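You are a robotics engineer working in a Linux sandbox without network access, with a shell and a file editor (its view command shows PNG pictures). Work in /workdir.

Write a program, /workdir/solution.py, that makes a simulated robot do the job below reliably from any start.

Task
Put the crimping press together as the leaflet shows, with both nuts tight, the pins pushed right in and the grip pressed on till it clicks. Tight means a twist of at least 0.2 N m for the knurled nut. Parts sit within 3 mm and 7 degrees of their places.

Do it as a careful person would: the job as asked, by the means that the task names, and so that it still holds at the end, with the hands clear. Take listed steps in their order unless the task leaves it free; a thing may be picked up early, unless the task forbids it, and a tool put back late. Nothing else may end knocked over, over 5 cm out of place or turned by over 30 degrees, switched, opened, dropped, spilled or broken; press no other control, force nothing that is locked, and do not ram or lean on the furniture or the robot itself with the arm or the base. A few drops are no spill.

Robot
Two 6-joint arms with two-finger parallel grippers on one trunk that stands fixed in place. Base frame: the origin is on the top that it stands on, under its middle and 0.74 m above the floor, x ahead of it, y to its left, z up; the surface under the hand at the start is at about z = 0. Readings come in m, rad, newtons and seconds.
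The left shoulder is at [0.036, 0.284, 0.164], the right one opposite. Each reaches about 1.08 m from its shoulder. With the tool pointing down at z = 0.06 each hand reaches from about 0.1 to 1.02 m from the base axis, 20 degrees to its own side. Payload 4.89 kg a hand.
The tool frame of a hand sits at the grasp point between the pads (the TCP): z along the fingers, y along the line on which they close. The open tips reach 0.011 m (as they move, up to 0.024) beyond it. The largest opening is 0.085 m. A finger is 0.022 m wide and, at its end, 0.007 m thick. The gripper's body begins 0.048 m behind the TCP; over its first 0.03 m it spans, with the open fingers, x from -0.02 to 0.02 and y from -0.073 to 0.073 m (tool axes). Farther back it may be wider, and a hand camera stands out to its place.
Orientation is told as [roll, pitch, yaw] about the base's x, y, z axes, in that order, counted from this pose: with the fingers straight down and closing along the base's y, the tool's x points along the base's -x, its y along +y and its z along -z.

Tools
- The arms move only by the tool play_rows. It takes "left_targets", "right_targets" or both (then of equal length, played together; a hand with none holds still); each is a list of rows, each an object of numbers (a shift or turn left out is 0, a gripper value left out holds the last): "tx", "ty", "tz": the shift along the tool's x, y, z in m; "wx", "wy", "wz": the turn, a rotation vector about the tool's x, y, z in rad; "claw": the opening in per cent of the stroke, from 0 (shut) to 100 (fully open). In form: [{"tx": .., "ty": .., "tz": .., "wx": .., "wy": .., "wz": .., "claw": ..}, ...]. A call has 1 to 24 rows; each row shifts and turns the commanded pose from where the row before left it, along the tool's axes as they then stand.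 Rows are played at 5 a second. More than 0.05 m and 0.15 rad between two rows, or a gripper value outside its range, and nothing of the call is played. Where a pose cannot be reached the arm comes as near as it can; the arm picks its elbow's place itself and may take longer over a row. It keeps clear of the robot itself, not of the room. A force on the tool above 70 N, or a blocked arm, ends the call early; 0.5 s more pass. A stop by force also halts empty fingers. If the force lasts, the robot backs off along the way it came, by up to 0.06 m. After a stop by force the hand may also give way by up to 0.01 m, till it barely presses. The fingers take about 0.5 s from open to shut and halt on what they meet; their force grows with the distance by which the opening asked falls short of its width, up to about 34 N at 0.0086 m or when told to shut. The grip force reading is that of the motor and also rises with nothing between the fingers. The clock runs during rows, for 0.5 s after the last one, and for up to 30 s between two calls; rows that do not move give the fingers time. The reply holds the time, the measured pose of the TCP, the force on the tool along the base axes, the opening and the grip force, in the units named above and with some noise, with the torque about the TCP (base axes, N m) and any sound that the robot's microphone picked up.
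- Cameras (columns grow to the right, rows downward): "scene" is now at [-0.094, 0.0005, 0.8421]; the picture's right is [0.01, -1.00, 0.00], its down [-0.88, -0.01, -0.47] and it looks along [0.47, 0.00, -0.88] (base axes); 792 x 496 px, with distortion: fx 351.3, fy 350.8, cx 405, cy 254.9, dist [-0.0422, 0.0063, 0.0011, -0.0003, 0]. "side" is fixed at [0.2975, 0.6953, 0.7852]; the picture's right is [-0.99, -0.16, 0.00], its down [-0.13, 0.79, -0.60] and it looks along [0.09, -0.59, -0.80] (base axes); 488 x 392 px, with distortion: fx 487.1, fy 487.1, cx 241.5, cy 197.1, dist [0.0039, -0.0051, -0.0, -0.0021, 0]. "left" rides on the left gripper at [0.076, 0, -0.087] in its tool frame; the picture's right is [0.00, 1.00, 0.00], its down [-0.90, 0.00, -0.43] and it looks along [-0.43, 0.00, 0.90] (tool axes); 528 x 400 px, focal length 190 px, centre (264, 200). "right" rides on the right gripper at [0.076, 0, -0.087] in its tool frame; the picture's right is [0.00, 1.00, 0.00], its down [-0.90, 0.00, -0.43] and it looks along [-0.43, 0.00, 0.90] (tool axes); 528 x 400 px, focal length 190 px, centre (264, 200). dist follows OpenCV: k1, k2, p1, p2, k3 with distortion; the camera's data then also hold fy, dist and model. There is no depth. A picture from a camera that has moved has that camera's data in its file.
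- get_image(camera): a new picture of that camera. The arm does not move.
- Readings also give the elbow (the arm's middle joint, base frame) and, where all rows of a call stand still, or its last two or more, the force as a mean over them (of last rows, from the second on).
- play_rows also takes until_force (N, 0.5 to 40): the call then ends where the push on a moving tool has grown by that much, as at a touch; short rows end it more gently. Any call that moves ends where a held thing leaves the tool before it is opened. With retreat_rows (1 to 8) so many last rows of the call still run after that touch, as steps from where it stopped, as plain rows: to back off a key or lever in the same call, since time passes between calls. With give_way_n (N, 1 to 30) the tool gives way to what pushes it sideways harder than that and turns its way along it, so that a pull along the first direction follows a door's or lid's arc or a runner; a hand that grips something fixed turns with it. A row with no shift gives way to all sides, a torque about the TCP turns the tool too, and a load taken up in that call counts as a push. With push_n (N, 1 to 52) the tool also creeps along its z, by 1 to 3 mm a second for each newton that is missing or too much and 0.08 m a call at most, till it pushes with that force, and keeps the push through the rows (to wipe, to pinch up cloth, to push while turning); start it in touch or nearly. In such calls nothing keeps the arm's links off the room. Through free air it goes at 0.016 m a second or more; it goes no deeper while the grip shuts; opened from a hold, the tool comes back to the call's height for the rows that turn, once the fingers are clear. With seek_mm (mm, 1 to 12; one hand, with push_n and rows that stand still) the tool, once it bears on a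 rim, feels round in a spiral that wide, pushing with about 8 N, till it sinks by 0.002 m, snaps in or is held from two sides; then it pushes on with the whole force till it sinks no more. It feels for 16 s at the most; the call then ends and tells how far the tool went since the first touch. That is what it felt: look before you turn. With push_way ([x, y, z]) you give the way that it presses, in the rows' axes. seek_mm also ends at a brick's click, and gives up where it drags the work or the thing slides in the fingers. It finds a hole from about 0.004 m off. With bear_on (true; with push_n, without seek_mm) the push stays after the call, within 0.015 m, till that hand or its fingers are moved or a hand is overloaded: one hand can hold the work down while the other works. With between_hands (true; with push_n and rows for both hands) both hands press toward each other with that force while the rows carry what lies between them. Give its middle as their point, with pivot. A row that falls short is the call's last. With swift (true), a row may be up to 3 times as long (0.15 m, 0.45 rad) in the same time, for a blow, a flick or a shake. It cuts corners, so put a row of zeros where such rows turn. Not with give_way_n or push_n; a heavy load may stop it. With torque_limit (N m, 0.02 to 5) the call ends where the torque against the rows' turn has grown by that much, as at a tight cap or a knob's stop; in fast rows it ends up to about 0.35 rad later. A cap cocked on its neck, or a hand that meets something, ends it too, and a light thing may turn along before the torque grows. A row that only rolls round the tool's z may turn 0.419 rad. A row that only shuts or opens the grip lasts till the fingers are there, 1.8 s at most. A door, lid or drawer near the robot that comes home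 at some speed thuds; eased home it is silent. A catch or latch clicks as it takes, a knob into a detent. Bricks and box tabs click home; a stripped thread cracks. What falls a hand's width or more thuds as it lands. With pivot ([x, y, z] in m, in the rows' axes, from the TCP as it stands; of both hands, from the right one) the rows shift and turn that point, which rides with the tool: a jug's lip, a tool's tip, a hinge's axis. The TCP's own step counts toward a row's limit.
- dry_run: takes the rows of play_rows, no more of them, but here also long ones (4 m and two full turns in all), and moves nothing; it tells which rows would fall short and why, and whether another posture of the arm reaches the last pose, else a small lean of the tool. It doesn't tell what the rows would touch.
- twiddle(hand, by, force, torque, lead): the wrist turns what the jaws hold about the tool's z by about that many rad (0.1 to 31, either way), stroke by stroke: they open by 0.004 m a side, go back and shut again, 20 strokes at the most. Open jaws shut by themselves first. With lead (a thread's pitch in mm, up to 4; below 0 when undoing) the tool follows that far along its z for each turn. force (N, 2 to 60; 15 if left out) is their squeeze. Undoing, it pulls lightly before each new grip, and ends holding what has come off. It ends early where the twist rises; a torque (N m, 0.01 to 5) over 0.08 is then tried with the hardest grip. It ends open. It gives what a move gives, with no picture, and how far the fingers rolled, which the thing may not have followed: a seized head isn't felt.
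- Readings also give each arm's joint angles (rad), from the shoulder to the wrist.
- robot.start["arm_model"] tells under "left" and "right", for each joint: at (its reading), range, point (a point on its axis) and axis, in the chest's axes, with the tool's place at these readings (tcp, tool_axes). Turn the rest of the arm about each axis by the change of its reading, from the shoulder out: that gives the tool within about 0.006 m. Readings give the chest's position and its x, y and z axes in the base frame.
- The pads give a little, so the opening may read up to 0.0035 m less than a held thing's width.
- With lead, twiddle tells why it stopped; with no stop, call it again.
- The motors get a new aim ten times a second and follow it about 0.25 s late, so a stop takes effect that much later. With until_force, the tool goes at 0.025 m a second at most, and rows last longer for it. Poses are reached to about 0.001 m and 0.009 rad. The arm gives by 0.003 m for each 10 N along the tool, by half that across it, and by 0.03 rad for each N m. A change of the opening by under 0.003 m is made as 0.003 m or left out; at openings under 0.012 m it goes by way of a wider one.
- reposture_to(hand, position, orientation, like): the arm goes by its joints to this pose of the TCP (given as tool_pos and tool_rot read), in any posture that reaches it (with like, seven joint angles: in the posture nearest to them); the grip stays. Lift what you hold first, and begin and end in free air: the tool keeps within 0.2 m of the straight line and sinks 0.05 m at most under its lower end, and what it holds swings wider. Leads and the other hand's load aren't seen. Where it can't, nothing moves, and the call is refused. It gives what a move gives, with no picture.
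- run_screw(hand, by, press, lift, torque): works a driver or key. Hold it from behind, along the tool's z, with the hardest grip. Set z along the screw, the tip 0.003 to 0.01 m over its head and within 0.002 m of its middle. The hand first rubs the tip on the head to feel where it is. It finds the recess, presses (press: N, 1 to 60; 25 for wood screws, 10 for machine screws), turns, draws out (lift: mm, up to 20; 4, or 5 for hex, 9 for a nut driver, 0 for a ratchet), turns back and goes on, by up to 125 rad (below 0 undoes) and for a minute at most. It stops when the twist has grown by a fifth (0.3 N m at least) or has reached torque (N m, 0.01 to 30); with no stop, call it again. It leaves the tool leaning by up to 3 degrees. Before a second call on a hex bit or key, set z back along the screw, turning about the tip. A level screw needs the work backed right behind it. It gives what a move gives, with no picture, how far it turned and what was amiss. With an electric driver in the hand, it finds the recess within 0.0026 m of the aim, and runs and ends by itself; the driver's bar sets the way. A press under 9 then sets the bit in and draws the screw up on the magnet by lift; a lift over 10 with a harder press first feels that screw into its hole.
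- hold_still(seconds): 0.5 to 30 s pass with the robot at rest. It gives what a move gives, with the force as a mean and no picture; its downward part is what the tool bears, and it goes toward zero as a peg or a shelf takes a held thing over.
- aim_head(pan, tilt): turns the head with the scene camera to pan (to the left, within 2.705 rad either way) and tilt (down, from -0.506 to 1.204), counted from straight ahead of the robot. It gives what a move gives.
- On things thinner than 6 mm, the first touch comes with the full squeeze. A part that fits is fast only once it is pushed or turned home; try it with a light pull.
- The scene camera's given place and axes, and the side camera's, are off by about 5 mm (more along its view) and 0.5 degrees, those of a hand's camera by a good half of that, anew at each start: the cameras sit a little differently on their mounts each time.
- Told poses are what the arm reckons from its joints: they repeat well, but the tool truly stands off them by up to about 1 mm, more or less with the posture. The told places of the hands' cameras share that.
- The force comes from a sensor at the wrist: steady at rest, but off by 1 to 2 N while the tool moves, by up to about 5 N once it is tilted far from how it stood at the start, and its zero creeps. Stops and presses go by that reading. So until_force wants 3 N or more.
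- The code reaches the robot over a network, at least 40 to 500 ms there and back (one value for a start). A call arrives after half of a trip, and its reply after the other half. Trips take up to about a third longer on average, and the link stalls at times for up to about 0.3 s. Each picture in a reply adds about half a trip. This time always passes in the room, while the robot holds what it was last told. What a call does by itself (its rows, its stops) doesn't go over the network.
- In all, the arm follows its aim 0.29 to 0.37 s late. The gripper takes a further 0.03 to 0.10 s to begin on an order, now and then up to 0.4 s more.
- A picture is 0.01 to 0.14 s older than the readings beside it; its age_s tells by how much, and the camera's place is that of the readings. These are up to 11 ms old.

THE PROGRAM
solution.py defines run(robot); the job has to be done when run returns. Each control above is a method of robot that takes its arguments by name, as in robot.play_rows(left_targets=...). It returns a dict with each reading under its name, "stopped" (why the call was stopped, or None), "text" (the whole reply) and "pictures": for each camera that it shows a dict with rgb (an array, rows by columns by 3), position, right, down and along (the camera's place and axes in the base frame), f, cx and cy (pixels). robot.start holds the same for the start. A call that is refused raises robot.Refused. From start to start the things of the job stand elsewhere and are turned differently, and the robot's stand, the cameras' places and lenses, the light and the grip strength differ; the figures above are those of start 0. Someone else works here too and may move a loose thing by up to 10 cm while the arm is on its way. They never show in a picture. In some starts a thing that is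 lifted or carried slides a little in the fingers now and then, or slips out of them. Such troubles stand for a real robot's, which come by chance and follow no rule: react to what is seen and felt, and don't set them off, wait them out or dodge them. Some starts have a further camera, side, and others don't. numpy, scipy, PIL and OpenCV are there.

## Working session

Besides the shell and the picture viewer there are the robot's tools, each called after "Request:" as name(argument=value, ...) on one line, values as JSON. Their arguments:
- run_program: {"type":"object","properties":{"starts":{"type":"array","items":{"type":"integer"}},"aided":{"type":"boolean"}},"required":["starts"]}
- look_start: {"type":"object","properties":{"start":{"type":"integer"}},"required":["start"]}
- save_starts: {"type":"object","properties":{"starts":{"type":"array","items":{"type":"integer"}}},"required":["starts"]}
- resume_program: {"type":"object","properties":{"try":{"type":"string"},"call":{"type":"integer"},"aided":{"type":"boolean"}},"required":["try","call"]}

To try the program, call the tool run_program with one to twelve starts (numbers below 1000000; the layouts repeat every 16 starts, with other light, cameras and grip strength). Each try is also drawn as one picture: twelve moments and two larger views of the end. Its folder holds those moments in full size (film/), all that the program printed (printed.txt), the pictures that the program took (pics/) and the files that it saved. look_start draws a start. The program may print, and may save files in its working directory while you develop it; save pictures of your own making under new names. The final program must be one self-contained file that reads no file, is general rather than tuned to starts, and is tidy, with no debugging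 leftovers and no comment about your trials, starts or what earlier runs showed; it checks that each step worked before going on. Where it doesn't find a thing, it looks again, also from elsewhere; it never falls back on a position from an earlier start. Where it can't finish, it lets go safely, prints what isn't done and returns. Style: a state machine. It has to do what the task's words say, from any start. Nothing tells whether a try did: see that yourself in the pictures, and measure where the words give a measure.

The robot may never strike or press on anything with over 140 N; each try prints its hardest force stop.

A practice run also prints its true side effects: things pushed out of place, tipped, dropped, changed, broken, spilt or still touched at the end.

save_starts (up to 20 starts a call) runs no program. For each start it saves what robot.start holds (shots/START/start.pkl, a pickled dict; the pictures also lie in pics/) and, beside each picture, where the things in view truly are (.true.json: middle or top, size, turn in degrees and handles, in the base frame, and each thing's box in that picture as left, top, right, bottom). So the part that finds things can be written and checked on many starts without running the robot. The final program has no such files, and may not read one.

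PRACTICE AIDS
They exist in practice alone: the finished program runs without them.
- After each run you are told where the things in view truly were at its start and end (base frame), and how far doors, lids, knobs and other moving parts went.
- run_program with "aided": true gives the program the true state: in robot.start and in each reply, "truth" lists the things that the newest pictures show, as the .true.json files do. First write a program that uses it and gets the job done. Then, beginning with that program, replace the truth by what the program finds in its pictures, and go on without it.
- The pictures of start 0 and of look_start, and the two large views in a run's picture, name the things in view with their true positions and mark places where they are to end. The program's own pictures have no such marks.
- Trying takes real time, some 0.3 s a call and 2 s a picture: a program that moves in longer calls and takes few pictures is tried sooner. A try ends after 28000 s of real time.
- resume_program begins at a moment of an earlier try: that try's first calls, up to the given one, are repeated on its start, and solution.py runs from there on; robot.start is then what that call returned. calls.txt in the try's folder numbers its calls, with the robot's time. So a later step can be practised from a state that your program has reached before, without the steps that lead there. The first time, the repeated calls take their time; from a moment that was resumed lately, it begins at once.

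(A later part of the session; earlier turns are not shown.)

```bash
cd /workdir && cat src/55_find.py
```

```text
# ---------------------------------------------------------------- finding the kit and its parts

CELL, ALOFT = 3.0, 300.0
PLAN = np.stack(np.mgrid[-60:750:CELL, -660:660:CELL, :1], -1)[:, :, 0]


def bar_peaks(plan, length, width, yaws, count):
    """The places where a bar of that size fits a plan view best: (share of it filled, pose) pairs."""
    half = int(np.hypot(length, width) / 2 / CELL) + 5
    around = CELL * np.stack(np.mgrid[-half:half + 1, -half:half + 1, :1], -1)[:, :, 0]
    scores = []
    for yaw in yaws:
        x, y, _ = np.moveaxis(apply(turn(-yaw * Z), around), 2, 0)
        outside = np.maximum(abs(x) - length / 2, abs(y) - width / 2)
        inner, rim = outside < 0, (outside > 4) & (outside < 14)
        scores.append(cv2.filter2D(np.float32(plan), -1, inner / inner.sum() - 0.7 * rim / rim.sum(),
                                   borderType=cv2.BORDER_CONSTANT))
    best, peaks = np.max(scores, 0), []
    for _ in range(count):
        i, j = np.unravel_index(best.argmax(), best.shape)
        peaks.append((best[i, j], pose(PLAN[i, j]) @ turn(yaws[np.argmax([s[i, j] for s in scores])] * Z)))
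        cv2.circle(best, (int(j), int(i)), int(max(18, length / 3) / CELL), -1, -1)
    return peaks


def find_base(shot):
    """The press frame, to about a centimetre, from the green of the base in the head camera's picture; or None."""
    local = (PLAN + BASE_TOP * Z - 1000 * shot['position']) @ np.stack([shot['right'], shot['down'], shot['along']], 1)
    lens = np.array([[shot['f'], 0, shot['cx']], [0, shot.get('fy', shot['f']), shot['cy']], [0, 0, 1]])
    pixels = cv2.projectPoints(local.reshape(-1, 3), np.zeros(3), np.zeros(3), lens, shot.get('dist'))[0]
    green = sample(colour_cues(shot['rgb'])['green'], pixels.reshape(*PLAN.shape[:2], 2)) * (local[..., 2] > 0)
    share, T = bar_peaks(green, 104, 200, np.arange(-60, 61, 2) * DEG, 1)[0]
    return T @ shift(x=10) if share > 0.4 else None


def set_by_pads(pictures):
    """Shift a camera's mount till its hand's own finger pads show where they are; gives the sightings of the pads."""
    mount, shifts = pictures[0].mount, lattice(1.5, 9, 9, 12)
    fingers = Shape([pad(pictures[0].opening, s) for s in SIDES])

    def sightings(offset):
        estimate = Estimate(pose(offset), (1, 1, 1, 0.004, 0.004, 0.004))
        return [Sighting(p, fingers, estimate, None, p.tool) for p in pictures]

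    def fit(offset):
        seen = sightings(offset)
        adjust(seen, [seen[0].estimate], (2, 2))
        return agreement(seen)[0]

    support = sum(s.support(shifts) for s in sightings(0 * Z))
    mount.change(np.r_[-max(shifts[np.argsort(-support)[:16]], key=fit) @ mount.about[:3, :3], 0, 0, 0])
    return sightings(0 * Z)


def calibrate(frame, pictures):
    """Fit the press frame and the cameras' mounts to the base, the board and each hand's own finger pads."""
    mounts = list(dict.fromkeys(p.mount for p in pictures))
    pads = [sighting for mount in mounts for sighting in set_by_pads([p for p in pictures if p.mount is mount])]
    guesses, shifts = [frame @ turn(yaw * DEG * Z) for yaw in (-2, 0, 2)], lattice(2.5, 26, 26, 0)
    scores = np.array([sum(Sighting(p, BASE, Estimate(T)).support(shifts, every=5) for p in pictures) for T in guesses])
    k, j = np.unravel_index(scores.argmax(), scores.shape)
    base = Estimate(pose(shifts[j]) @ guesses[k], (10, 10, 0.3, 1e-3, 1e-3, 0.1))
    sightings = [Sighting(p, BASE, base) for p in pictures]
    board = [Sighting(p, BOARD, base, [(BASE, base.pose)], weight=0.3) for p in pictures]
    adjust(sightings + board + pads, [base] + mounts, (5, 4, 3, 2, 2))
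    return base.pose if agreement(sightings)[1] > 0.1 else None


class Guess(namedtuple('Guess', 'evidence share kind pose flat')):
    """A pose in which a part may lie; the share is its evidence for each pixel of its edges."""

    @property
    def centre(self):
        return apply(self.pose, self.kind.shape.middle)


DISC = Shape(LEVER.shape.pieces[:1])
HEMISPHERE = [(turn(2.4 * k * Z) @ turn(np.arccos(1 - k / 40) * X))[:3, 2] for k in range(40)]
FLAT, FREE = (5, 5, 0.4, 0.004, 0.004, 0.3), (5, 5, 4, 0.25, 0.25, 0.3)


def strongest(guesses):
    return max(guesses, key=lambda guess: guess.evidence)


def overlap(a, b):
    """Whether two parts, or guesses of them, take the same room."""
    inner = 0.75 * a.kind.shape.skin[::3] + 0.25 * np.r_[a.kind.shape.middle, 0]
    return b.kind.shape.gap(b.pose, placed(a.pose, inner), 1.0) < 0


def ranked(shape, colour, guesses, pictures, shifts):
    """The guesses, (pose, spread) pairs, each with the shift that suits it best, in the order of their support."""
    found = []
    for T, spread in guesses:
        support = sum(Sighting(p, shape, Estimate(T), None).support(shifts, colour, 3) for p in pictures[:3])
        found.append((-support.max(), len(found), pose(shifts[support.argmax()]) @ T, spread))
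    return [entry[2:] for entry in sorted(found)]


def is_within(spot, guess):
    return np.linalg.norm(placed(guess.pose, guess.kind.shape.skin)[:, :2] - spot[:2], axis=1).min() < 7


class Finder:
    """Finds parts in a set of pictures."""

    def __init__(self, world, pictures):
        self.world, self.pictures = world, pictures
        for picture in pictures:
            picture.wood = [(BOARD, world.frame)]

    def views_of(self, centre, skip, count=4):
        """The nearest pictures that show a place, each with the bodies that may stand in the way."""
        bodies = self.world.bodies([TABLE, BOARD, *skip])
        around, views = centre + lattice(8, 8, 8, 0), []
        for p in sorted(self.pictures, key=lambda p: np.linalg.norm(p.pose[:3, 3] - centre)):
            if len(views) < count and p.shows(around, bodies).mean() > 0.5:
                views.append(p)
        return views, bodies

    def plans(self, colour, levels, backdrop):
        """For each map of heights, a plan view of where the pictures agree on that colour, in front of the backdrop."""
        votes, weights = np.zeros((2, len(levels)) + PLAN.shape[:2])
        for p in self.pictures:
            known = p.cover(p.bodies + self.world.bodies([TABLE, BOARD, BASE, *backdrop]) + [(POSTS, self.world.frame)])
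            open_ = 1 - np.float32(cv2.dilate(known, np.ones((5, 5), np.uint8)))
            cue = p.cues[colour] * (1 - p.cover([(BASE, self.world.frame)]) if colour in ('green', 'steel') else 1)
            for k, heights in enumerate(levels):
                local = apply(inverse(p.pose), PLAN + heights[..., None] * Z)
                pixels = p.project(local)
                weight = sample(open_, pixels) * (250 / np.linalg.norm(local, axis=2)) ** 3
                votes[k] += weight * sample(np.float32(cue), pixels)
                weights[k] += weight
        return votes / (weights + 0.12)

    def spots(self, kind, count, level):
        """Where the pictures agree on something new of that kind's colour and size: on the ground, or on ledges below a level."""
        length = np.ptp(kind.shape.corners, axis=0).max()
        ground = self.world.ground(PLAN + level * Z)
        ledges = [HOLDERS, *(t for t in self.world.things if t.kind in (RAM, HEAD))] * (level > 0)
        plans = self.plans(kind.colour, [ground + height for height in ((8, 25, 46) if kind is PUNCH else (12,))], ledges)
        plans *= ground > self.world.ground(PLAN) if level else self.world.is_open(PLAN)
        if length > 100:
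            peaks = bar_peaks(plans[0], length, 30 if kind.colour != 'steel' else 14, np.arange(0, 180, 3) * DEG, 2)
        else:
            peaks = bar_peaks((np.mean(plans, 0) + np.max(plans, 0)) / 2, 22, 22, [0], count)
        return [shift(z=level) @ T for share, T in peaks if share > 0.1]

    def rest_poses(self, kind, spot, usual):
        """The usual, or the other, ways in which a part may lie over a spot: (pose, spread) pairs."""
        shape, centre = kind.shape, spot[:3, 3]
        outward, gap = self.world.board_edge(centre)
        found = []
        for k, (down, period) in enumerate(kind.downs):
            level = swing(down, -Z)
            if shape.radius > 60:
                long_axis = heading(level[:3, :3] @ Y)
                yaws = heading(spot[:3, 0]) - long_axis + np.add.outer(np.arange(0, period, np.pi), [-0.04, 0, 0.04]).ravel()
            else:
                yaws = np.arange(0, period, 18 * DEG) if period else [0.0]
            leans = (0, 18, 36) if gap < 18 and k == 0 and shape.radius < 30 else (0,)
            for yaw, lean in itertools.product(yaws, leans):
                T = pose(centre) @ turn(cross(Z, outward) * lean * DEG) @ turn(yaw * Z) @ level @ pose(-shape.middle)
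                if not usual and shape.radius > 60 and np.ptp(self.world.ground(apply(T, shape.corners))) > 15:
                    found.append((self.world.settled(shape, T), FREE))
                if usual != (k + lean == 0):
                    continue
                if lean or gap > 18:
                    found.append((self.world.dropped(shape, T), FREE if lean else FLAT))
                else:
                    found += [(shift(z=z - apply(T, shape.corners)[:, 2].min()) @ T, FLAT) for z in (0, BOARD_TOP)]
        return found

    def refine(self, kind, T, spread, views, bodies):
        estimate = Estimate(T, spread, pose(apply(T, kind.shape.middle)))
        sightings = [Sighting(p, kind.shape, estimate, bodies) for p in views]
        adjust(sightings, [estimate], (3, 2) if spread is FLAT else (5, 3, 3, 2))
        evidence, share = agreement(sightings, kind.colour)
        trust = (1 - 0.1 * (spread is FREE)) * (1 - 0.1 * np.clip(abs(self.world.gap_to_rest(kind, estimate.pose)) - 1.5, 0, 6))
        return Guess(evidence * trust, share * trust, kind, estimate.pose, spread is FLAT)

    def identify(self, kind, guesses, views, span, tries=3):
        """The best pose for a kind among guesses that lie close together."""
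        shifts = lattice(max(2, span / 6), span, span, 0)
        return strongest(self.refine(kind, T, spread, *views) for T, spread in ranked(kind.shape, kind.colour, guesses, views[0], shifts)[:tries])

    def levers(self):
        """Guesses of the lever however it has fallen: first its disc is sought, then the way in which its rod points."""
        ground = self.world.ground(PLAN)
        plans = self.plans('grey', [ground + height for height in (12, 24, 36, 52)], [HOLDERS])
        for share, spot in bar_peaks(plans.max(0), 24, 24, [0], 5):
            centre = spot[:3, 3] + (self.world.ground(spot[:3, 3]) + 28) * Z
            views = self.views_of(centre, [HOLDERS])[0], self.world.bodies([TABLE, BOARD])
            if share < 0.1 or len(views[0]) < 2:
                continue
            discs = [(pose(centre) @ swing(X, normal), FREE) for normal in HEMISPHERE]
            for T, _ in ranked(DISC, 'steel', discs, views[0], lattice(3, 12, 12, 27))[:2]:
                disc = Estimate(T, FREE)
                adjust([Sighting(p, DISC, disc, views[1]) for p in views[0]], [disc], (4, 3, 2))
                rods = [(disc.pose @ turn(face * Z) @ turn(a * DEG * X), FREE) for face in (0, np.pi) for a in range(0, 360, 4)]
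                yield self.identify(LEVER, rods, views, 2, 4)

    def examine(self, kinds, spot, skip=()):
        """For each kind, its best pose at a spot.  Other ways to lie are tried where the usual one fits badly."""
        views = self.views_of(np.r_[spot[:2, 3], self.world.ground(spot[:3, 3]) + 14], skip)
        if not views[0]:
            return []
        found = {}
        for usual in (True, False):
            for kind in kinds:
                guess = self.identify(kind, self.rest_poses(kind, spot, usual), views, kind.leeway, 2 if usual else 4)
                found[kind] = strongest([guess, found.get(kind, guess)])
            best = strongest(found.values())
            found[best.kind] = strongest([best, self.refine(best.kind, best.pose, FREE, *views)])
            if best.share > 0.55 and found[best.kind] is best:
                break
        return list(found.values())

    def at_home(self, kind, skip=()):
        """The best pose for a part in its holder, where it may also have tipped."""
        homes = [self.world.frame @ home for home in kind.homes]
        views = (self.views_of(apply(homes[0], kind.shape.middle) + 10 * Z, [HOLDERS, *skip])[0],
                 self.world.bodies([TABLE, BOARD, *skip]))
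        return strongest(self.refine(kind, home, FREE if k else FLAT, *views) for k, home in enumerate(homes))

    def search(self, kinds):
        """Add the parts of these kinds that the world lacks and that the pictures show."""
        world = self.world
        for kind in [k for k in kinds if k.homes and world.lacks(k)]:
            guess = self.at_home(kind)
            if guess.share > world.least_share(kind, guess.pose):
                world.things.append(Thing(kind, guess.pose, guess.flat))
        for level, group in itertools.product((0, ALOFT), SEARCH_ORDER):
            wanted = [k for k in group if k in kinds and world.lacks(k)]
            if not wanted:
                continue
            places = []
            for spot in self.spots(wanted[0], sum(map(world.lacks, wanted)) + (6 if PUNCH in wanted else 2), level):
                if not any(is_within(spot[:3, 3], g) for place in places for g in place if g.share > 0.45):
                    places.append(self.examine(wanted, spot))
                if sum(strongest(place).share > 0.45 for place in places if place) >= sum(map(world.lacks, wanted)):
                    break
            if LEVER in wanted and not level:
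                places += [[guess] for guess in self.levers()]
            self.assign(wanted, [place for place in places if place and (not level or strongest(place).share > 0.3)])

    def assign(self, kinds, places):
        """Give each lacking part the place that makes the best whole."""
        world, apart = self.world, []
        for place in sorted(places, key=lambda place: -strongest(place).evidence):
            if not any(overlap(strongest(place), strongest(other)) for other in apart):
                apart.append(place)
        slots = [k for k, kind in enumerate(kinds) for _ in range(world.lacks(kind))]
        worth = np.array([[max(place[k].share, 0) * (place[k].evidence / max(strongest(place).evidence, 1)) for k in slots]
                          for place in apart]).reshape(-1, len(slots))
        for i, j in zip(*linear_sum_assignment(worth, maximize=True)):
            guess = apart[i][slots[j]]
            if guess.share > world.least_share(guess.kind, guess.pose) and not any(overlap(guess, thing) for thing in world.things):
                world.things.append(Thing(guess.kind, guess.pose, guess.flat))
```

```bash
cd /workdir && cat src/80_job.py
```

```text
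# ---------------------------------------------------------------- the job, as a state machine

PATIENCE, SURVEYS, TRIES = 14, 4, 3
GLANCES = [(0.0, 1.1), (0.4, 1.0), (-0.4, 1.0), (0.0, 0.8)]


class State(enum.Enum):
    (FIND_BASE, SURVEY, CHOOSE, APPROACH, PICK, ALIGN, INSERT, RELEASE, CHECK, SECURE,
     RECOVER, SLIPPED, BACK_OUT, REPLAN, SEARCH, FINISH, DONE) = range(17)


class Job:
    """Each state is a method that does its part and names the next state."""

    def __init__(self, robot):
        self.rig = Rig(robot)
        self.world = self.rig.world = World(np.eye(4), [arm.linkage.foot for arm in self.rig.arms])
        self.planner = Planner(self.rig)
        self.watch = Watch(self.rig, self.planner)
        self.todo, self.rounds, self.base_is_known = list(LEAFLET), 0, False
        self.arm = self.rig.arms[0]
        self.thing = self.step = self.grasp = self.delivery = self.fitting = self.spot = None
        self.is_released = self.is_secured = False
        self.setbacks = self.surveys = self.tries = 0

    def run(self, state=State.FIND_BASE):
        while state is not State.DONE and self.setbacks < PATIENCE + 12:
            try:
                state = getattr(self, state.name.lower())()
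            except (Trouble, ValueError) as trouble:
                print(f'{state.name}: {trouble}')
                self.setbacks += 1
                state = State.RECOVER
        print('not done: ' + ', '.join(step.kind.name for step in self.todo) if self.todo else 'the press is assembled')

    # ------------------------------------------------------------ finding

    def find_base(self):
        shot = self.rig.robot.start['pictures']['scene']
        if self.setbacks:
            pan, tilt = GLANCES[self.setbacks - 1]
            self.rig.call('aim_head', pan=pan, tilt=tilt)
            shot = self.rig.call('get_image', camera='scene')['pictures']['scene']
        frame = find_base(shot)
        if frame is None:
            raise Trouble('the base of the press is not in sight')
        self.world.frame = frame
        return State.SURVEY

    def survey(self):
        self.rounds, self.surveys = self.rounds + 1, self.surveys + self.base_is_known
        for arm in self.rig.arms:
            if arm.opening < STROKE - 3:
                arm.park()
                arm.set_opening(STROKE)
        pictures = self.watch.survey(self.rounds - 1)
        if not self.base_is_known:
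            frame = calibrate(self.world.frame, pictures)
            if frame is None:
                raise Trouble('the base of the press is not where it seemed to be')
            self.world.frame, self.base_is_known = frame, True
        self.watch.update(pictures)
        note('survey', self.world.frame[:3, 3], 'lacks', [k.name for k in KINDS if self.world.lacks(k)])
        return State.CHOOSE

    def search(self):
        """Look round the spot where a part was last known."""
        self.setbacks += 1
        arm = min(self.rig.arms, key=lambda arm: np.linalg.norm(arm.linkage.foot - self.spot) - 100 * (arm is self.arm))
        marks = self.spot * (1, 1, 0) + lattice(20, 40, 40, 0)
        marks[:, 2] = self.world.ground(marks) + 15
        self.watch.update(self.watch.look_round(arm, marks, 3, ranges=(220, 280)))
        note('search', self.spot, 'lacks', [k.name for k in KINDS if self.world.lacks(k)])
        return State.CHOOSE

    # ------------------------------------------------------------ one step of the leaflet

    def choose(self):
        if not self.todo or self.setbacks > PATIENCE:
            return State.FINISH
        step, self.is_released, self.is_secured, self.tries = self.todo[0], False, False, 0
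        things = sorted(self.world.loose([step.kind]), key=lambda t: distance(t.pose, self.world.frame @ step.place))
        if self.world.lacks(step.kind) and self.surveys < (1 if things else SURVEYS):
            return State.SURVEY
        if not things:
            print(f'the {step.kind.name} is not to be found')
            return State.FINISH
        for self.thing, self.step, ceiling in self.planner.options(things, step, far=self.setbacks > 0):
            self.grasp = self.planner.grasp(self.thing, self.step, ceiling=ceiling)
            if self.grasp:
                self.arm, self.delivery = self.grasp.arm, self.grasp.delivery
                return State.APPROACH
        self.rig.lift_bars()
        self.spot = self.thing.centre
        print(f'there is no way to take the {step.kind.name} as it seems to lie')
        self.world.forget(self.thing)
        return State.SEARCH

    def approach(self):
        """Go over the part and see just how it lies; from two sides unless it plainly lies flat."""
        arm, thing = self.arm, self.thing
        hover, pictures = self.grasp.pick @ shift(z=-BACK_OFF), []
        arm.other.park()
        if thing.way_out is not None:
            arm.travel(hover, self.grasp.opening)
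            return State.PICK
        if not thing.flat or thing.kind is PIVOT_PIN or self.setbacks:
            pictures += self.watch.look_at(arm, thing.marks, [(hover @ CAMERA)[:3, 3]], skip=[thing], near=hover)
        arm.travel(hover, self.grasp.opening, rest=2)
        pictures.append(self.watch.look(arm))
        guess = self.watch.refit(thing, pictures)
        note('refit', len(pictures), round(guess.evidence), round(guess.share, 2), guess.centre - thing.centre, round(angle(guess.pose[:3, 2], thing.pose[:3, 2]) / DEG, 1), guess.flat)
        if guess.share < (thing.kind.sure if self.setbacks else thing.kind.plain):
            print(f'the {thing.kind.name} is not where it was')
            self.spot = thing.centre
            if self.setbacks:
                self.world.forget(thing)
            return State.SEARCH
        change = guess.pose @ inverse(thing.pose)
        if thing.kind.round:
            change = pose(guess.centre) @ swing(thing.pose[:3, 2], guess.pose[:3, 2]) @ pose(-thing.centre)
        thing.pose, thing.flat = change @ thing.pose, thing.flat and guess.flat
        grasp = self.grasp._replace(pick=change @ self.grasp.pick)
        if twist(change, np.eye(4)) > 4 * DEG or not self.planner.pick_cost(thing, grasp.hold, grasp.pick):
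            grasp = self.planner.grasp(thing, self.step, [arm])
            if not grasp:
                self.setbacks += 1
                return State.CHOOSE
        self.grasp, self.delivery = grasp, grasp.delivery
        if distance(arm.aim, grasp.pick @ shift(z=-BACK_OFF)) > 12 or twist(arm.aim, grasp.pick) > 4 * DEG:
            arm.travel(grasp.pick @ shift(z=-BACK_OFF), grasp.opening)
        return State.PICK

    def pick(self):
        arm, thing, hold, pick = self.arm, self.thing, self.grasp.hold, self.grasp.pick
        arm.move(pick @ shift(z=-BACK_OFF + 14), opening=self.grasp.opening)
        if arm.feel(pick, 4.0, 5.0) > 2:
            raise Trouble(f'the fingers met something over the {thing.kind.name}')
        arm.set_opening(0)
        note('grip', round(arm.opening, 1), hold.width, off(pick, arm.pose), arm.read('wrist_force'), arm.read('grasp_force'))
        if abs(arm.opening - hold.width) > 2.5:
            raise Trouble(f'the fingers missed the {thing.kind.name}')
        seen = inverse(arm.pose) @ pick
        arm.take(thing, shift(seen[0, 3], 0, seen[2, 3]) @ turn(turn_of(seen) * Y) @ inverse(hold.tool))
        self.world.things.remove(thing)
        if arm.feel(pose(35 * Z if thing.way_out is None else thing.way_out) @ arm.aim, 20.0, 5.0) > 5:
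            self.world.things.append(arm.let_go())
            raise Trouble(f'the {thing.kind.name} does not come free')
        return State.ALIGN

    def align(self):
        """Carry the part to the start of its way, and measure how it stands to the press."""
        arm, step, frame = self.arm, self.step, self.world.frame
        arm.travel(shift(z=4) @ Fitting(arm, step, frame, self.delivery).start, rest=2)
        if not isinstance(step, Rest):
            frame, held_at = self.watch.measure_hold(arm, self.tries > 0 or not self.thing.flat)
            has_slid = distance(held_at, arm.held_at) > 3.5 or twist(held_at, arm.held_at) > 4 * DEG
            arm.held_at = held_at
            if has_slid:
                print(f'the {step.kind.name} has slid in the fingers')
                delivery = self.planner.delivery(arm, step, arm.hold)
                if not delivery:
                    return State.REPLAN
                self.delivery = delivery
        fitting = Fitting(arm, step, frame, self.delivery._replace(place=frame @ inverse(self.world.frame) @ self.delivery.place))
        if twist(arm.aim, fitting.start) > 2 * DEG:
            arm.travel(fitting.start, rest=1)
        else:
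            arm.move(fitting.start, rest=1)
        self.fitting, self.spot = fitting, (fitting.goal @ arm.held_at)[:3, 3]
        return State.INSERT

    def insert(self):
        self.rig.heard = ''
        self.fitting.put()
        self.is_secured = not self.step.slack
        self.spot = (self.fitting.goal @ self.arm.held_at)[:3, 3]
        return State.RELEASE

    def release(self):
        """Open the fingers and draw the hand back; the part is taken to be in its place till it is looked at."""
        arm, thing = self.arm, self.arm.let_go()
        thing.pose, thing.flat, thing.way_out = self.delivery.place, True, None
        self.fitting, self.is_released = None, self.step is self.todo[0]
        self.world.things += [thing] * (not isinstance(self.step, Rest))
        arm.set_opening(arm.held_width + LET_GO)
        arm.move(arm.aim @ shift(z=-45), 12, rest=2)
        return State.CHECK if self.is_released else State.SEARCH

    def check(self):
        """See whether the part is in its place; from more sides where the first look leaves a doubt."""
        thing, step, arm = self.thing, self.step, self.arm
        pictures = [self.watch.look(arm)]
        allowed = 4.0 + step.slack * (not self.is_secured)
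        short, share = self.watch.check(thing, step, pictures)
        if share < thing.kind.sure or short > allowed or self.setbacks and not self.is_secured:
            pictures += self.watch.look_round(arm, thing.marks, 2, skip=[thing])
            short, share = self.watch.check(thing, step, pictures)
        if share < thing.kind.sure * (0.3 if self.is_secured else 1):
            print(f'the {step.kind.name} is not in its place')
            self.world.things.remove(thing)
            self.is_released = False
            return State.SEARCH
        if short > allowed or not (self.is_secured or step.drop or step.slack):
            print(f'the {step.kind.name} has to be put in anew')
            way = self.world.frame[:3, :3] @ step.way
            thing.pose = pose(-short * way) @ thing.pose
            thing.way_out = (short - step.run - HOVER * (step.kind is not DIE)) * way
            self.setbacks += 1
            return State.CHOOSE
        if step.slack and not self.is_secured:
            return State.SECURE
        print(f'the {step.kind.name} is in')
        thing.fitted = True
        self.rig.lift_bars()
        self.todo.pop(0)
        self.setbacks = self.surveys = 0
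        return State.CHOOSE

    def secure(self):
        if self.step.kind is NUT:
            screw_down(self.arm, self.spot)
        else:
            press_on(self.arm, self.spot, self.world.frame[:3, :3] @ self.step.way)
        self.is_secured = True
        self.arm.move(self.arm.aim @ shift(z=-45), 12, rest=2)
        return State.CHECK

    # ------------------------------------------------------------ when something goes wrong

    def recover(self):
        """Sort out what the hand holds after a trouble, and get it clear."""
        arm = self.arm
        if not self.base_is_known:
            return State.FIND_BASE if self.setbacks <= len(GLANCES) else State.FINISH
        if self.setbacks > PATIENCE + 8:
            return State.FINISH
        if arm.has_slipped:
            return State.SLIPPED
        if arm.held:
            return State.BACK_OUT if self.fitting else State.REPLAN
        if self.grasp and arm.opening < self.grasp.opening:
            arm.set_opening(self.grasp.opening)
        for each in self.rig.arms:
            each.come_clear()
        if self.is_released and not self.thing.fitted:
            return State.CHECK
        if self.grasp is None or self.thing.fitted:
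            return State.CHOOSE
        if self.setbacks > 2:
            arm.barred.append(self.grasp.pick)
        self.spot = self.thing.centre
        return State.SEARCH

    def slipped(self):
        """The part has left the fingers, or is barely held.  Over its place it may have fallen into it."""
        arm, place = self.arm, self.delivery.place[:3, 3]
        self.rig.call('hold_still', seconds=1.0)
        last = apply(arm.pose @ arm.held_at, arm.held.shape.middle)
        if self.fitting or np.linalg.norm((last - place)[:2]) < 25 and arm.opening < 2.5:
            self.spot = self.spot if self.fitting else place
            return State.RELEASE
        if arm.opening > 2.5:
            arm.held_width = arm.opening
            return State.REPLAN
        arm.let_go()
        arm.set_opening(self.grasp.opening)
        self.spot = last
        return State.SEARCH

    def back_out(self):
        if not self.fitting.back_out():
            return State.RELEASE
        self.fitting, self.tries = None, self.tries + 1
        return State.ALIGN if self.tries < TRIES else State.REPLAN

    def replan(self):
        """Find another way to bring the held part to its place, else set it down."""
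        arm, step = self.arm, self.todo[0]
        self.tries += 1
        arm.barred += [self.delivery.place @ inverse(arm.held_at)] * (self.tries > 1)
        self.thing.pose = arm.pose @ arm.held_at
        for step in [step] * (self.tries < TRIES) + self.planner.rests(self.thing, step):
            delivery = self.planner.delivery(arm, step, arm.hold)
            if delivery:
                self.step, self.delivery = step, delivery
                return State.ALIGN
        self.rig.lift_bars()
        self.step, self.tries = self.todo[0], 0
        raise Trouble(f'there is no place for the {self.thing.kind.name}')

    def finish(self):
        """Put down what is still held, and take the hands away."""
        for arm in self.rig.arms:
            if arm.held:
                arm.let_go()
                arm.feel(shift(z=-250) @ arm.aim, 4.0, 5.0)
                arm.set_opening(arm.opening + LET_GO)
                arm.move(arm.aim @ shift(z=-45), 12)
        for arm in self.rig.arms if self.base_is_known else ():
            arm.come_clear()
            arm.park()
        return State.DONE


def run(robot):
    Job(robot).run()
```

```bash
cd /workdir && cat src/20_kit.py src/25_steps.py src/40_world.py
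```

```text
# ---------------------------------------------------------------- the kit
# Press frame: origin on the table under the middle between the posts, x away from the robot, y to its left.

BOARD_TOP, BASE_TOP, SHOULDER, STUD_TOP = 9.0, 33.0, 125.0, 156.0
POST_Y, DIE_PIN_X = 76.0, -26.0
LEVER_RISE = 20 * DEG
SIDES = (1, -1)


def rail(side, inner, lead_in, zs):
    outline = [(-18, 28), (18, 28), (18, inner), (-15, inner), (-18, inner + lead_in)]
    return slab([(x, side * y) for x, y in outline], 2, zs)


POSTS = Shape([box((18, 25), (-28, 28), (BASE_TOP, 41.6))]
              + [rail(s, 12.6, 2.2, (38.5, 41.6)) for s in SIDES]
              + [rail(s, 18.6, 2.2, (BASE_TOP, 38.5)) for s in SIDES]
              + [rod(7, BASE_TOP, SHOULDER, shift(y=s * POST_Y)) for s in SIDES]
              + [rod(3.9, SHOULDER, STUD_TOP, shift(y=s * POST_Y)) for s in SIDES], spacing=3.0)
BASE = Shape([box((-58, 42), (-100, 100), (BOARD_TOP, BASE_TOP))] + POSTS.pieces,
             [(np.array([DIE_PIN_X, 0, BASE_TOP]), Z, 4.2)], spacing=3.0)
BOARD = Shape([box((-110, 180), (-380, 380), (0, BOARD_TOP))], spacing=8.0)
HOLDERS = Shape([box((129, 157), (160, 250), (BOARD_TOP, 55)),
                 box((104, 126), (-203, -164), (BOARD_TOP, 26)), box((108, 122), (-168, -164), (26, 33)),
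                 slab([(-202, BOARD_TOP), (-222, BOARD_TOP), (-222, 36), (-202, 29)], 0, (108, 122)),
                 box((20, 24), (-184, -166), (BOARD_TOP, 23)), box((48, 52), (-184, -166), (BOARD_TOP, 23))])
ROOM = Shape([slab([(202, 0), (352, 266), (362, 266), (410, 0)], 1, (-212, 212)),
              box((405, 500), (-750, 1200), (0, 1500)), box((-700, 500), (-750, -645), (0, 1500))], spacing=100.0)
TABLE = Shape([box((-700, 500), (-750, 1200), (-50, 0))], spacing=100.0)

Site = namedtuple('Site', 'centre closing width depths cost')
Site.__doc__ = 'A place to grip a part; the finger tips reach past its centre by one of the depths.'


class Kind:
    """One sort of part.  Round ones are turned about their z axis, which is up in the leaflet."""

    def __init__(self, name, colour, shape, sites, lies_on, round_=True, flips=(), count=1, homes=()):
        self.name, self.colour, self.shape, self.sites = name, colour, shape, sites
        self.round, self.count, self.homes = round_, count, homes
        self.symmetries = [np.eye(4)] + [pose(shape.middle) @ turn(np.pi * a) @ pose(-shape.middle) for a in flips]
        bulk = pose(max(shape.bounds, key=lambda ends: np.prod(ends[1] - ends[0])).mean(0))
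        self.reversals = [bulk @ turn(np.pi * X) @ inverse(bulk)] * (round_ and not flips)
        self.sure, self.plain = (0.05, 0.15) if colour == 'steel' else (0.12, 0.25)
        self.leeway = 21 if colour == 'steel' else 15 if shape.radius > 26 else 8
        self.downs = [self.resting_side(side) for side in lies_on]
        self.rest = self.downs[0][0]

    def resting_side(self, side):
        """The way down when the part lies on that side, and the turn after which it looks the same again."""
        faces = ConvexHull(self.shape.corners - self.shape.middle).equations
        down = max(faces[faces[:, :3] @ side > 0.9], key=lambda face: face[3])[:3]
        if self.round and abs(down[2]) > 0.99:
            return down, 0
        return down, np.pi if any(S[:3, :3] @ down @ down > 0.9 for S in self.symmetries[1:]) or (
            self.round and len(self.symmetries) > 1) else 2 * np.pi


def band(z, radius, depths, cost=0.0):
    return Site(z * Z, Y, 2 * radius, depths, cost)


def bore(radius, *heights):
    """Rims of a bore along z; the first height is that of a face that looks up."""
    return [(z * Z, s * Z, radius) for z, s in zip(heights, SIDES)]


def ball(radius, z):
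    return lathe([(radius * np.cos(a), z + radius * np.sin(a)) for a in np.linspace(-0.9, np.pi / 2, 10)], sides=24)


def head_shape():
    cheek = [(-21, 14), (21, 14), (21, 32.5), (13, 40), (-13, 40), (-21, 32.5)]
    return Shape([box((-15.4, 15.4), (-92, 92), (0, 14)), box((-7.4, 7.4), (16.5, 21), (14, 32)),
                  slab([(-16.7, 14), (-37, 14), (-37, 39.3), (-16.7, 32)], 0, (-7.4, 7.4))]
                 + [slab(cheek, 0, (s * 7.4, s * 15.4)) for s in SIDES],
                 [(np.array([0, s * POST_Y, z]), n, 4.3) for s in SIDES for z, n in ((14, Z), (0, -Z))]
                 + [(np.array([s * 15.4, 0, 27.2]), s * X, 4.5) for s in SIDES])


DIE = Kind('anvil die', 'dark', Shape([box((-18, 18), (-18, 18), (0, 5)), box((-18, 18), (-12, 12), (5, 22))]),
           [Site(16 * Z, Y, 24, (5.5, 4), 0), Site(12 * Z, X, 36, (6, 3), 2)], [-Z, Z, X, Y], False, [Z])
DIE_PIN = Kind('die pin', 'brass', Shape([rod(4, 0, 14), rod(7, 14, 32)], spacing=1.5), [band(25, 7, (6, 4)), band(29, 7, (4,), 3)],
               [X, Z, -Z], homes=[shift(143, 180, 41)])
SEAT = Kind('spring seat', 'dark', Shape([rod(12, 0, 12)], bore(7.1, 12, 0), 1.5),
            [band(6, 12, (4.2, 2.5, 7))], [-Z, X], flips=[X], count=2)
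SPRING = Kind('return spring', 'red', Shape([rod(10.3, 0.7, 39.3)], bore(7.7, 39.3, 0.7)),
              [band(32, 10.5, (6, 3)), band(8, 10.5, (6, 3), 1), band(20, 10.5, (7,), 1)], [-Z, X], flips=[X], count=2)
BUSH = Kind('guide bush', 'brass', Shape([rod(13, 0, 4), lathe([(9.5, 4), (9.5, 18.5), (8.3, 20)])], bore(7.1, 20, 0), 1.5),
            [band(13, 9.5, (7.2, 4)), band(2, 13, (6, 3), 3)], [-Z, Z, X], count=2)
RAM = Kind('ram plate', 'red',
           Shape([box((-15, 15), (-92, 92), (0, 16))],
                 [(np.array([0, s * POST_Y, z]), n, 9.7 if s else 6.1) for s in (-1, 0, 1) for z, n in ((16, Z), (0, -Z))]),
           [Site(np.array([0, y, 8]), X, 30, (6, 3), abs(y) / 15) for y in (0, 15, -15, 35, -35)]
           + [Site(8 * Z, Z, 16, (6,), 3)], [-Z, X], False, [X, Y, Z])
PUNCH = Kind('crimping punch', 'steel',
             Shape([lathe([(2.3, 0), (5.9, 8), (5.9, 40)]), lathe([(9, 40), (9, 49), (8, 50)])], spacing=1.5),
             [band(45, 9, (4, 6.5)), band(24, 6, (4, 7), 3)], [-Z, Z, X])
CAP = Kind('thrust cap', 'dark', Shape([rod(12.8, 0, 12), rod(6, 12, 31)], [(0 * Z, -Z, 9.3)], 1.5),
           [band(23, 6, (9, 5)), band(6, 12.8, (4.2, 2.5, 8), 1)], [-Z, Z, X])
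HEAD = Kind('press head', 'green', head_shape(),
            [Site(np.array([0, y, 24]), X, 30.8, (14, 8), abs(y) / 8) for y in (0, 8, -8)]
            + [Site(np.array([0, y, 7]), X, 30.8, (5,), 4) for y in (35, -35)]
            + [Site(np.array([0, -8, 26]), Y, 58, (9,), 3), Site(20 * Z, Z, 40, (6,), 4)],
            [-Z, X, -X], False)
NUT = Kind('knurled nut', 'brass', Shape([rod(8, 0, 4), rod(12.8, 4, 15)], bore(4.1, 15, 0), 1.5),
           [band(9, 12.9, (5.5, 3, 8)), band(6.5, 12.9, (3,), 4)], [-Z, Z, X], count=2)
LEVER = Kind('cam lever', 'steel',
             Shape([rod(16, -7, 7, swing(Z, X)), rod(4.5, 15, 115, swing(Z, -Y))],
                   [(np.array([s * 7, 1.05, -2.85]), s * X, 4.3) for s in SIDES]),
             [Site(-y * Y, X, 9, (5, 3), abs(y - 52) / 20) for y in (52, 62, 75)]
             + [Site(0 * Z, X, 14, (5,), 4)] + [Site(-y * Y, Z, 9, (3.5,), 4) for y in (52, 62, 75)]
             + [Site(-60 * Y, unit(X + s * Z), 9, (3,), 4) for s in SIDES], [X, -X, -Z, Z], False,
             homes=[shift(115, -185, 29) @ turn(-LEVER_RISE * X)])
PIVOT_PIN = Kind('pivot pin', 'brass', Shape([lathe([(1.8, 0), (3.3, 1.3), (4, 3.5), (4, 36)]), rod(9, 36, 52)], spacing=1.5),
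                 [band(45, 9, (5, 3, 7)), band(48, 9, (5, 3), 0.5), band(22, 4, (4,), 5)], [X, Z],
                 homes=[shift(56, -175, 25) @ swing(Z, -X), shift(49.7, -175, 35.9) @ turn(-110 * DEG * Y)])
GRIP = Kind('grip', 'dark', Shape([rod(8.8, 0, 21), ball(12.7, 29.5)], [(0 * Z, -Z, 4.7)], 1.5),
            [band(9, 9, (5, 3)), band(29.5, 12.8, (6, 9), 1)], [-Z, X])
KINDS = (DIE, DIE_PIN, SEAT, SPRING, BUSH, RAM, PUNCH, CAP, HEAD, NUT, LEVER, PIVOT_PIN, GRIP)
SEARCH_ORDER = ([RAM], [HEAD], [SPRING], [BUSH, NUT, DIE_PIN, PIVOT_PIN], [DIE, SEAT, CAP, GRIP], [LEVER], [PUNCH])


# ---------------------------------------------------------------- the leaflet

def lean_of(T):
    """The angle between the fingers and straight down."""
    return np.arccos(np.clip(-T[..., 2, 2], -1, 1))


def variants(kind, T, step=15):
    """The poses in which a part looks just as it does in T."""
    spins = np.arange(0, 360, step) if kind.round else [0]
    return np.array([T @ S @ turn(a * DEG * Z) for S in kind.symmetries for a in spins])


class Step:
    """A part's place in the press frame, the way in which it goes there, and over how long a run.

    It meets a rim at the start of the run, and at the further distances `rims` from its place.  It may be
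    let go `drop` short of its place, and held with the tool up to `lean` off the vertical.  One with `slack`
    bears that far short of its place, and is screwed or clicked home afterwards.
    """

    slant = 0.0

    def __init__(self, kind, place, run, rims=(), way=-Z, drop=0.0, lean=100 * DEG, push=6.0, slack=0.0):
        self.kind, self.place, self.run, self.way, self.entries = kind, place, run, way, (run, *rims)
        self.drop, self.lean, self.push, self.slack = drop, lean, push, slack

    def tilt_of(self, T):
        """How far a part in that pose has to be tipped for this step."""
        return np.arccos(np.clip((variants(self.kind, T)[:, 2, :3] @ self.place[2, :3]).max(), -1, 1))

    def places(self, frame, tool):
        """The poses in which the part may be let go, when the tool has that pose in the part's frame."""
        return variants(self.kind, frame @ self.place)


class Rest(Step):
    """Setting a part down on one of its sides, in order to take it anew.  It may be let go aslant, to tip on to that side."""

    def __init__(self, kind, spot, down):
        super().__init__(kind, swing(down, -Z) @ pose(-kind.shape.middle), 15, drop=6, lean=62 * DEG)
        self.spot, self.is_upright = spot, kind.round and abs(down[2]) > 0.99
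        self.is_steady = not self.is_upright or kind not in (PUNCH, DIE_PIN, PIVOT_PIN)
        is_on_rim = kind is LEVER and abs(down[0]) < 0.5
        self.slant = 0.0 if is_on_rim else 35 * DEG

    def aslant(self, place, tool):
        """The place, tipped so that the tool leans less, and standing on the ground."""
        fingers = (place @ tool)[:3, 2]
        tipped = [turn(a * unit(cross(fingers, 1e-6 * X - Z))) @ place for a in np.arange(0, self.slant + 16 * DEG, 5 * DEG)]
        heights = [-apply(T, self.kind.shape.corners)[:, 2].min() for T in tipped]
        k = max(0, min(np.argmax(heights) - 3, round(angle(fingers, -Z) / (5 * DEG)) - 6))
        return shift(z=heights[k]) @ tipped[k]

    def places(self, frame, tool):
        level = variants(self.kind, self.place, 360 if self.is_upright else 15)
        tipped = [self.aslant(place, tool) for place in level[lean_of(level @ tool) < self.lean + self.slant]]
        return np.reshape([frame @ self.spot @ turn(yaw * DEG * Z) @ T for T in tipped for yaw in range(0, 360, 30)], (-1, 4, 4))


def on_posts(kind, z, **more):
    return [Step(kind, shift(0, s * POST_Y, z), STUD_TOP - z, [SHOULDER - z], **more) for s in SIDES]


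PIVOT_Z = 152.2
LEVER_PLACE = shift(z=PIVOT_Z + 3) @ turn(-LEVER_RISE * X)
LEAFLET = [Step(DIE, shift(z=BASE_TOP), 39, way=X, lean=25 * DEG, push=7),
           Step(DIE_PIN, shift(DIE_PIN_X, 0, 19), 14, push=20),
           *on_posts(SEAT, 33, drop=62),
           *on_posts(SPRING, 45, drop=45),
           *on_posts(BUSH, 85, drop=10),
           Step(RAM, shift(z=89), STUD_TOP - 89, [SHOULDER - 89, 16], lean=15 * DEG),
           Step(PUNCH, shift(z=64.5), 40, drop=12),
           Step(CAP, shift(z=107.5), 7),
           Step(HEAD, shift(z=SHOULDER), STUD_TOP - SHOULDER, lean=15 * DEG),
           *on_posts(NUT, 139, slack=7.5),
           Step(LEVER, LEVER_PLACE, 24, push=4),
           Step(PIVOT_PIN, shift(20.6, 0, PIVOT_Z) @ swing(Z, -X), 36, way=X, push=7),
           Step(GRIP, LEVER_PLACE @ shift(y=-94.5) @ swing(Z, -Y), 21, way=LEVER_PLACE[:3, 1], slack=3)]
# Places from which a fallen part can be taken better: the die pin's holder, and that block's top with the lever's rod over its end.
SHELVES = [Step(DIE_PIN, DIE_PIN.homes[0], 14, drop=6),
           *(Step(LEVER, shift(143, 205, 63.4) @ turn(yaw * Z) @ turn(5 * DEG * X) @ swing(down, -Z), 10, drop=3, push=3)
             for down, yaw in ((X, np.pi), (-X, 0)))]


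# ---------------------------------------------------------------- what stands where

class Thing:
    """One part, with its pose as last seen."""

    def __init__(self, kind, T, flat=True):
        self.kind, self.shape, self.pose, self.flat = kind, kind.shape, T, flat
        self.fitted, self.way_out = False, None

    @property
    def centre(self):
        return apply(self.pose, self.shape.middle)

    @property
    def marks(self):
        """Some points on its surface."""
        return apply(self.pose, self.shape.skin[::len(self.shape.skin) // 30, :3])


class World:
    """The press frame, and the parts that are in no hand."""

    def __init__(self, frame, feet):
        self.frame, self.feet = frame, feet
        self.things, self.in_hand, self.refuted = [], [], []

    def lacks(self, kind):
        return kind.count - sum(t.kind is kind for t in self.things + self.in_hand)

    def loose(self, kinds=KINDS):
        return [t for t in self.things if t.kind in kinds and not t.fitted]

    def forget(self, thing):
        """A part is not where it was thought to be."""
        self.things.remove(thing)
        self.refuted.append(thing)

    def least_share(self, kind, T):
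        """How well a part has to show in a pose to be believed; better where it has been sought in vain."""
        return kind.plain if any(t.kind is kind and distance(t.pose, T) < 25 for t in self.refuted) else kind.sure

    def bodies(self, skip=()):
        fixtures = [(shape, self.frame) for shape in (BASE, BOARD, HOLDERS, ROOM, TABLE) if shape not in skip]
        return fixtures + [(t.shape, t.pose) for t in self.things if t not in skip]

    def gap(self, balls, skip=(), least=30.0):
        """How near the balls come to anything, up to least."""
        columns = np.ascontiguousarray(balls.T)
        low, high = (columns[:3] - columns[3]).min(1), (columns[:3] + columns[3]).max(1)
        for shape, T in self.bodies(skip):
            middle = T[:3, :3] @ shape.middle + T[:3, 3]
            if np.maximum(low - middle, middle - high).max() < shape.radius + least:
                least = shape.gap(T, columns.T, least)
        return least

    def ledges(self):
        """The bodies on whose first piece a fallen part may come to lie."""
        return [(HOLDERS, self.frame)] + [(t.shape, t.pose) for t in self.things if t.fitted and t.kind in (RAM, HEAD)]

    def ground(self, points):
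        """The height of the table, the board or the base under the points; for points above a ledge, of that."""
        heights = np.zeros(np.shape(points)[:-1])
        for k, (shape, T) in enumerate([(BOARD, self.frame), (BASE, self.frame)] + self.ledges()):
            low, high = shape.bounds[0] + (T[2, 3] - self.frame[2, 3]) * Z
            local = apply(inverse(self.frame), points)
            over = ((local > low) & (local < high))[..., :2].all(-1) & ((k < 2) | (local[..., 2] > high[2] - 3))
            heights = np.maximum(heights, over * high[2])
        return heights

    def is_open(self, points):
        """Which points lie over the table, and not under the robot or the leaflet."""
        x, y, _ = np.moveaxis(apply(inverse(self.frame), points), -1, 0)
        beside = np.min([np.linalg.norm((points - foot)[..., :2], axis=-1) for foot in self.feet], 0) > 80
        return beside & (x < 400) & (abs(y) < 640) & ((x < 200) | (abs(y) > 215))

    def board_edge(self, point):
        """The outward direction of the board's nearest edge, and the distance from it."""
        local, (low, high) = apply(inverse(self.frame), point), BOARD.bounds[0]
        beyond = np.r_[(local - high)[:2], (low - local)[:2]]
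        return self.frame[:3, :3] @ (X, Y, -X, -Y)[beyond.argmax()], abs(beyond.max())

    def dropped(self, shape, T):
        """The pose let down on to the ground."""
        skin = placed(T, shape.skin)[:, :3]
        return shift(z=(self.ground(skin) - skin[:, 2]).max()) @ T

    def settled(self, shape, T):
        """The pose let down on to the ground, and tipped till its middle lies lowest."""
        middle = pose(apply(T, shape.middle))
        for step in (12, 8, 6, 4, 3, 2, 1):
            tipped = [middle @ turn(by * DEG) @ inverse(middle) @ T for by in lattice(step / 2, step, step, 0)]
            T = min((self.dropped(shape, each) for each in tipped), key=lambda each: apply(each, shape.middle)[2])
            middle = pose(apply(T, shape.middle))
        return T

    def gap_to_rest(self, kind, T):
        """How far a part floats over the fixtures and the press (above 0) or is sunk in them; 0 in its holder."""
        if any(distance(T, self.frame @ home) < 15 for home in kind.homes):
            return 0.0
        return self.gap(placed(T, kind.shape.skin), self.loose())
```

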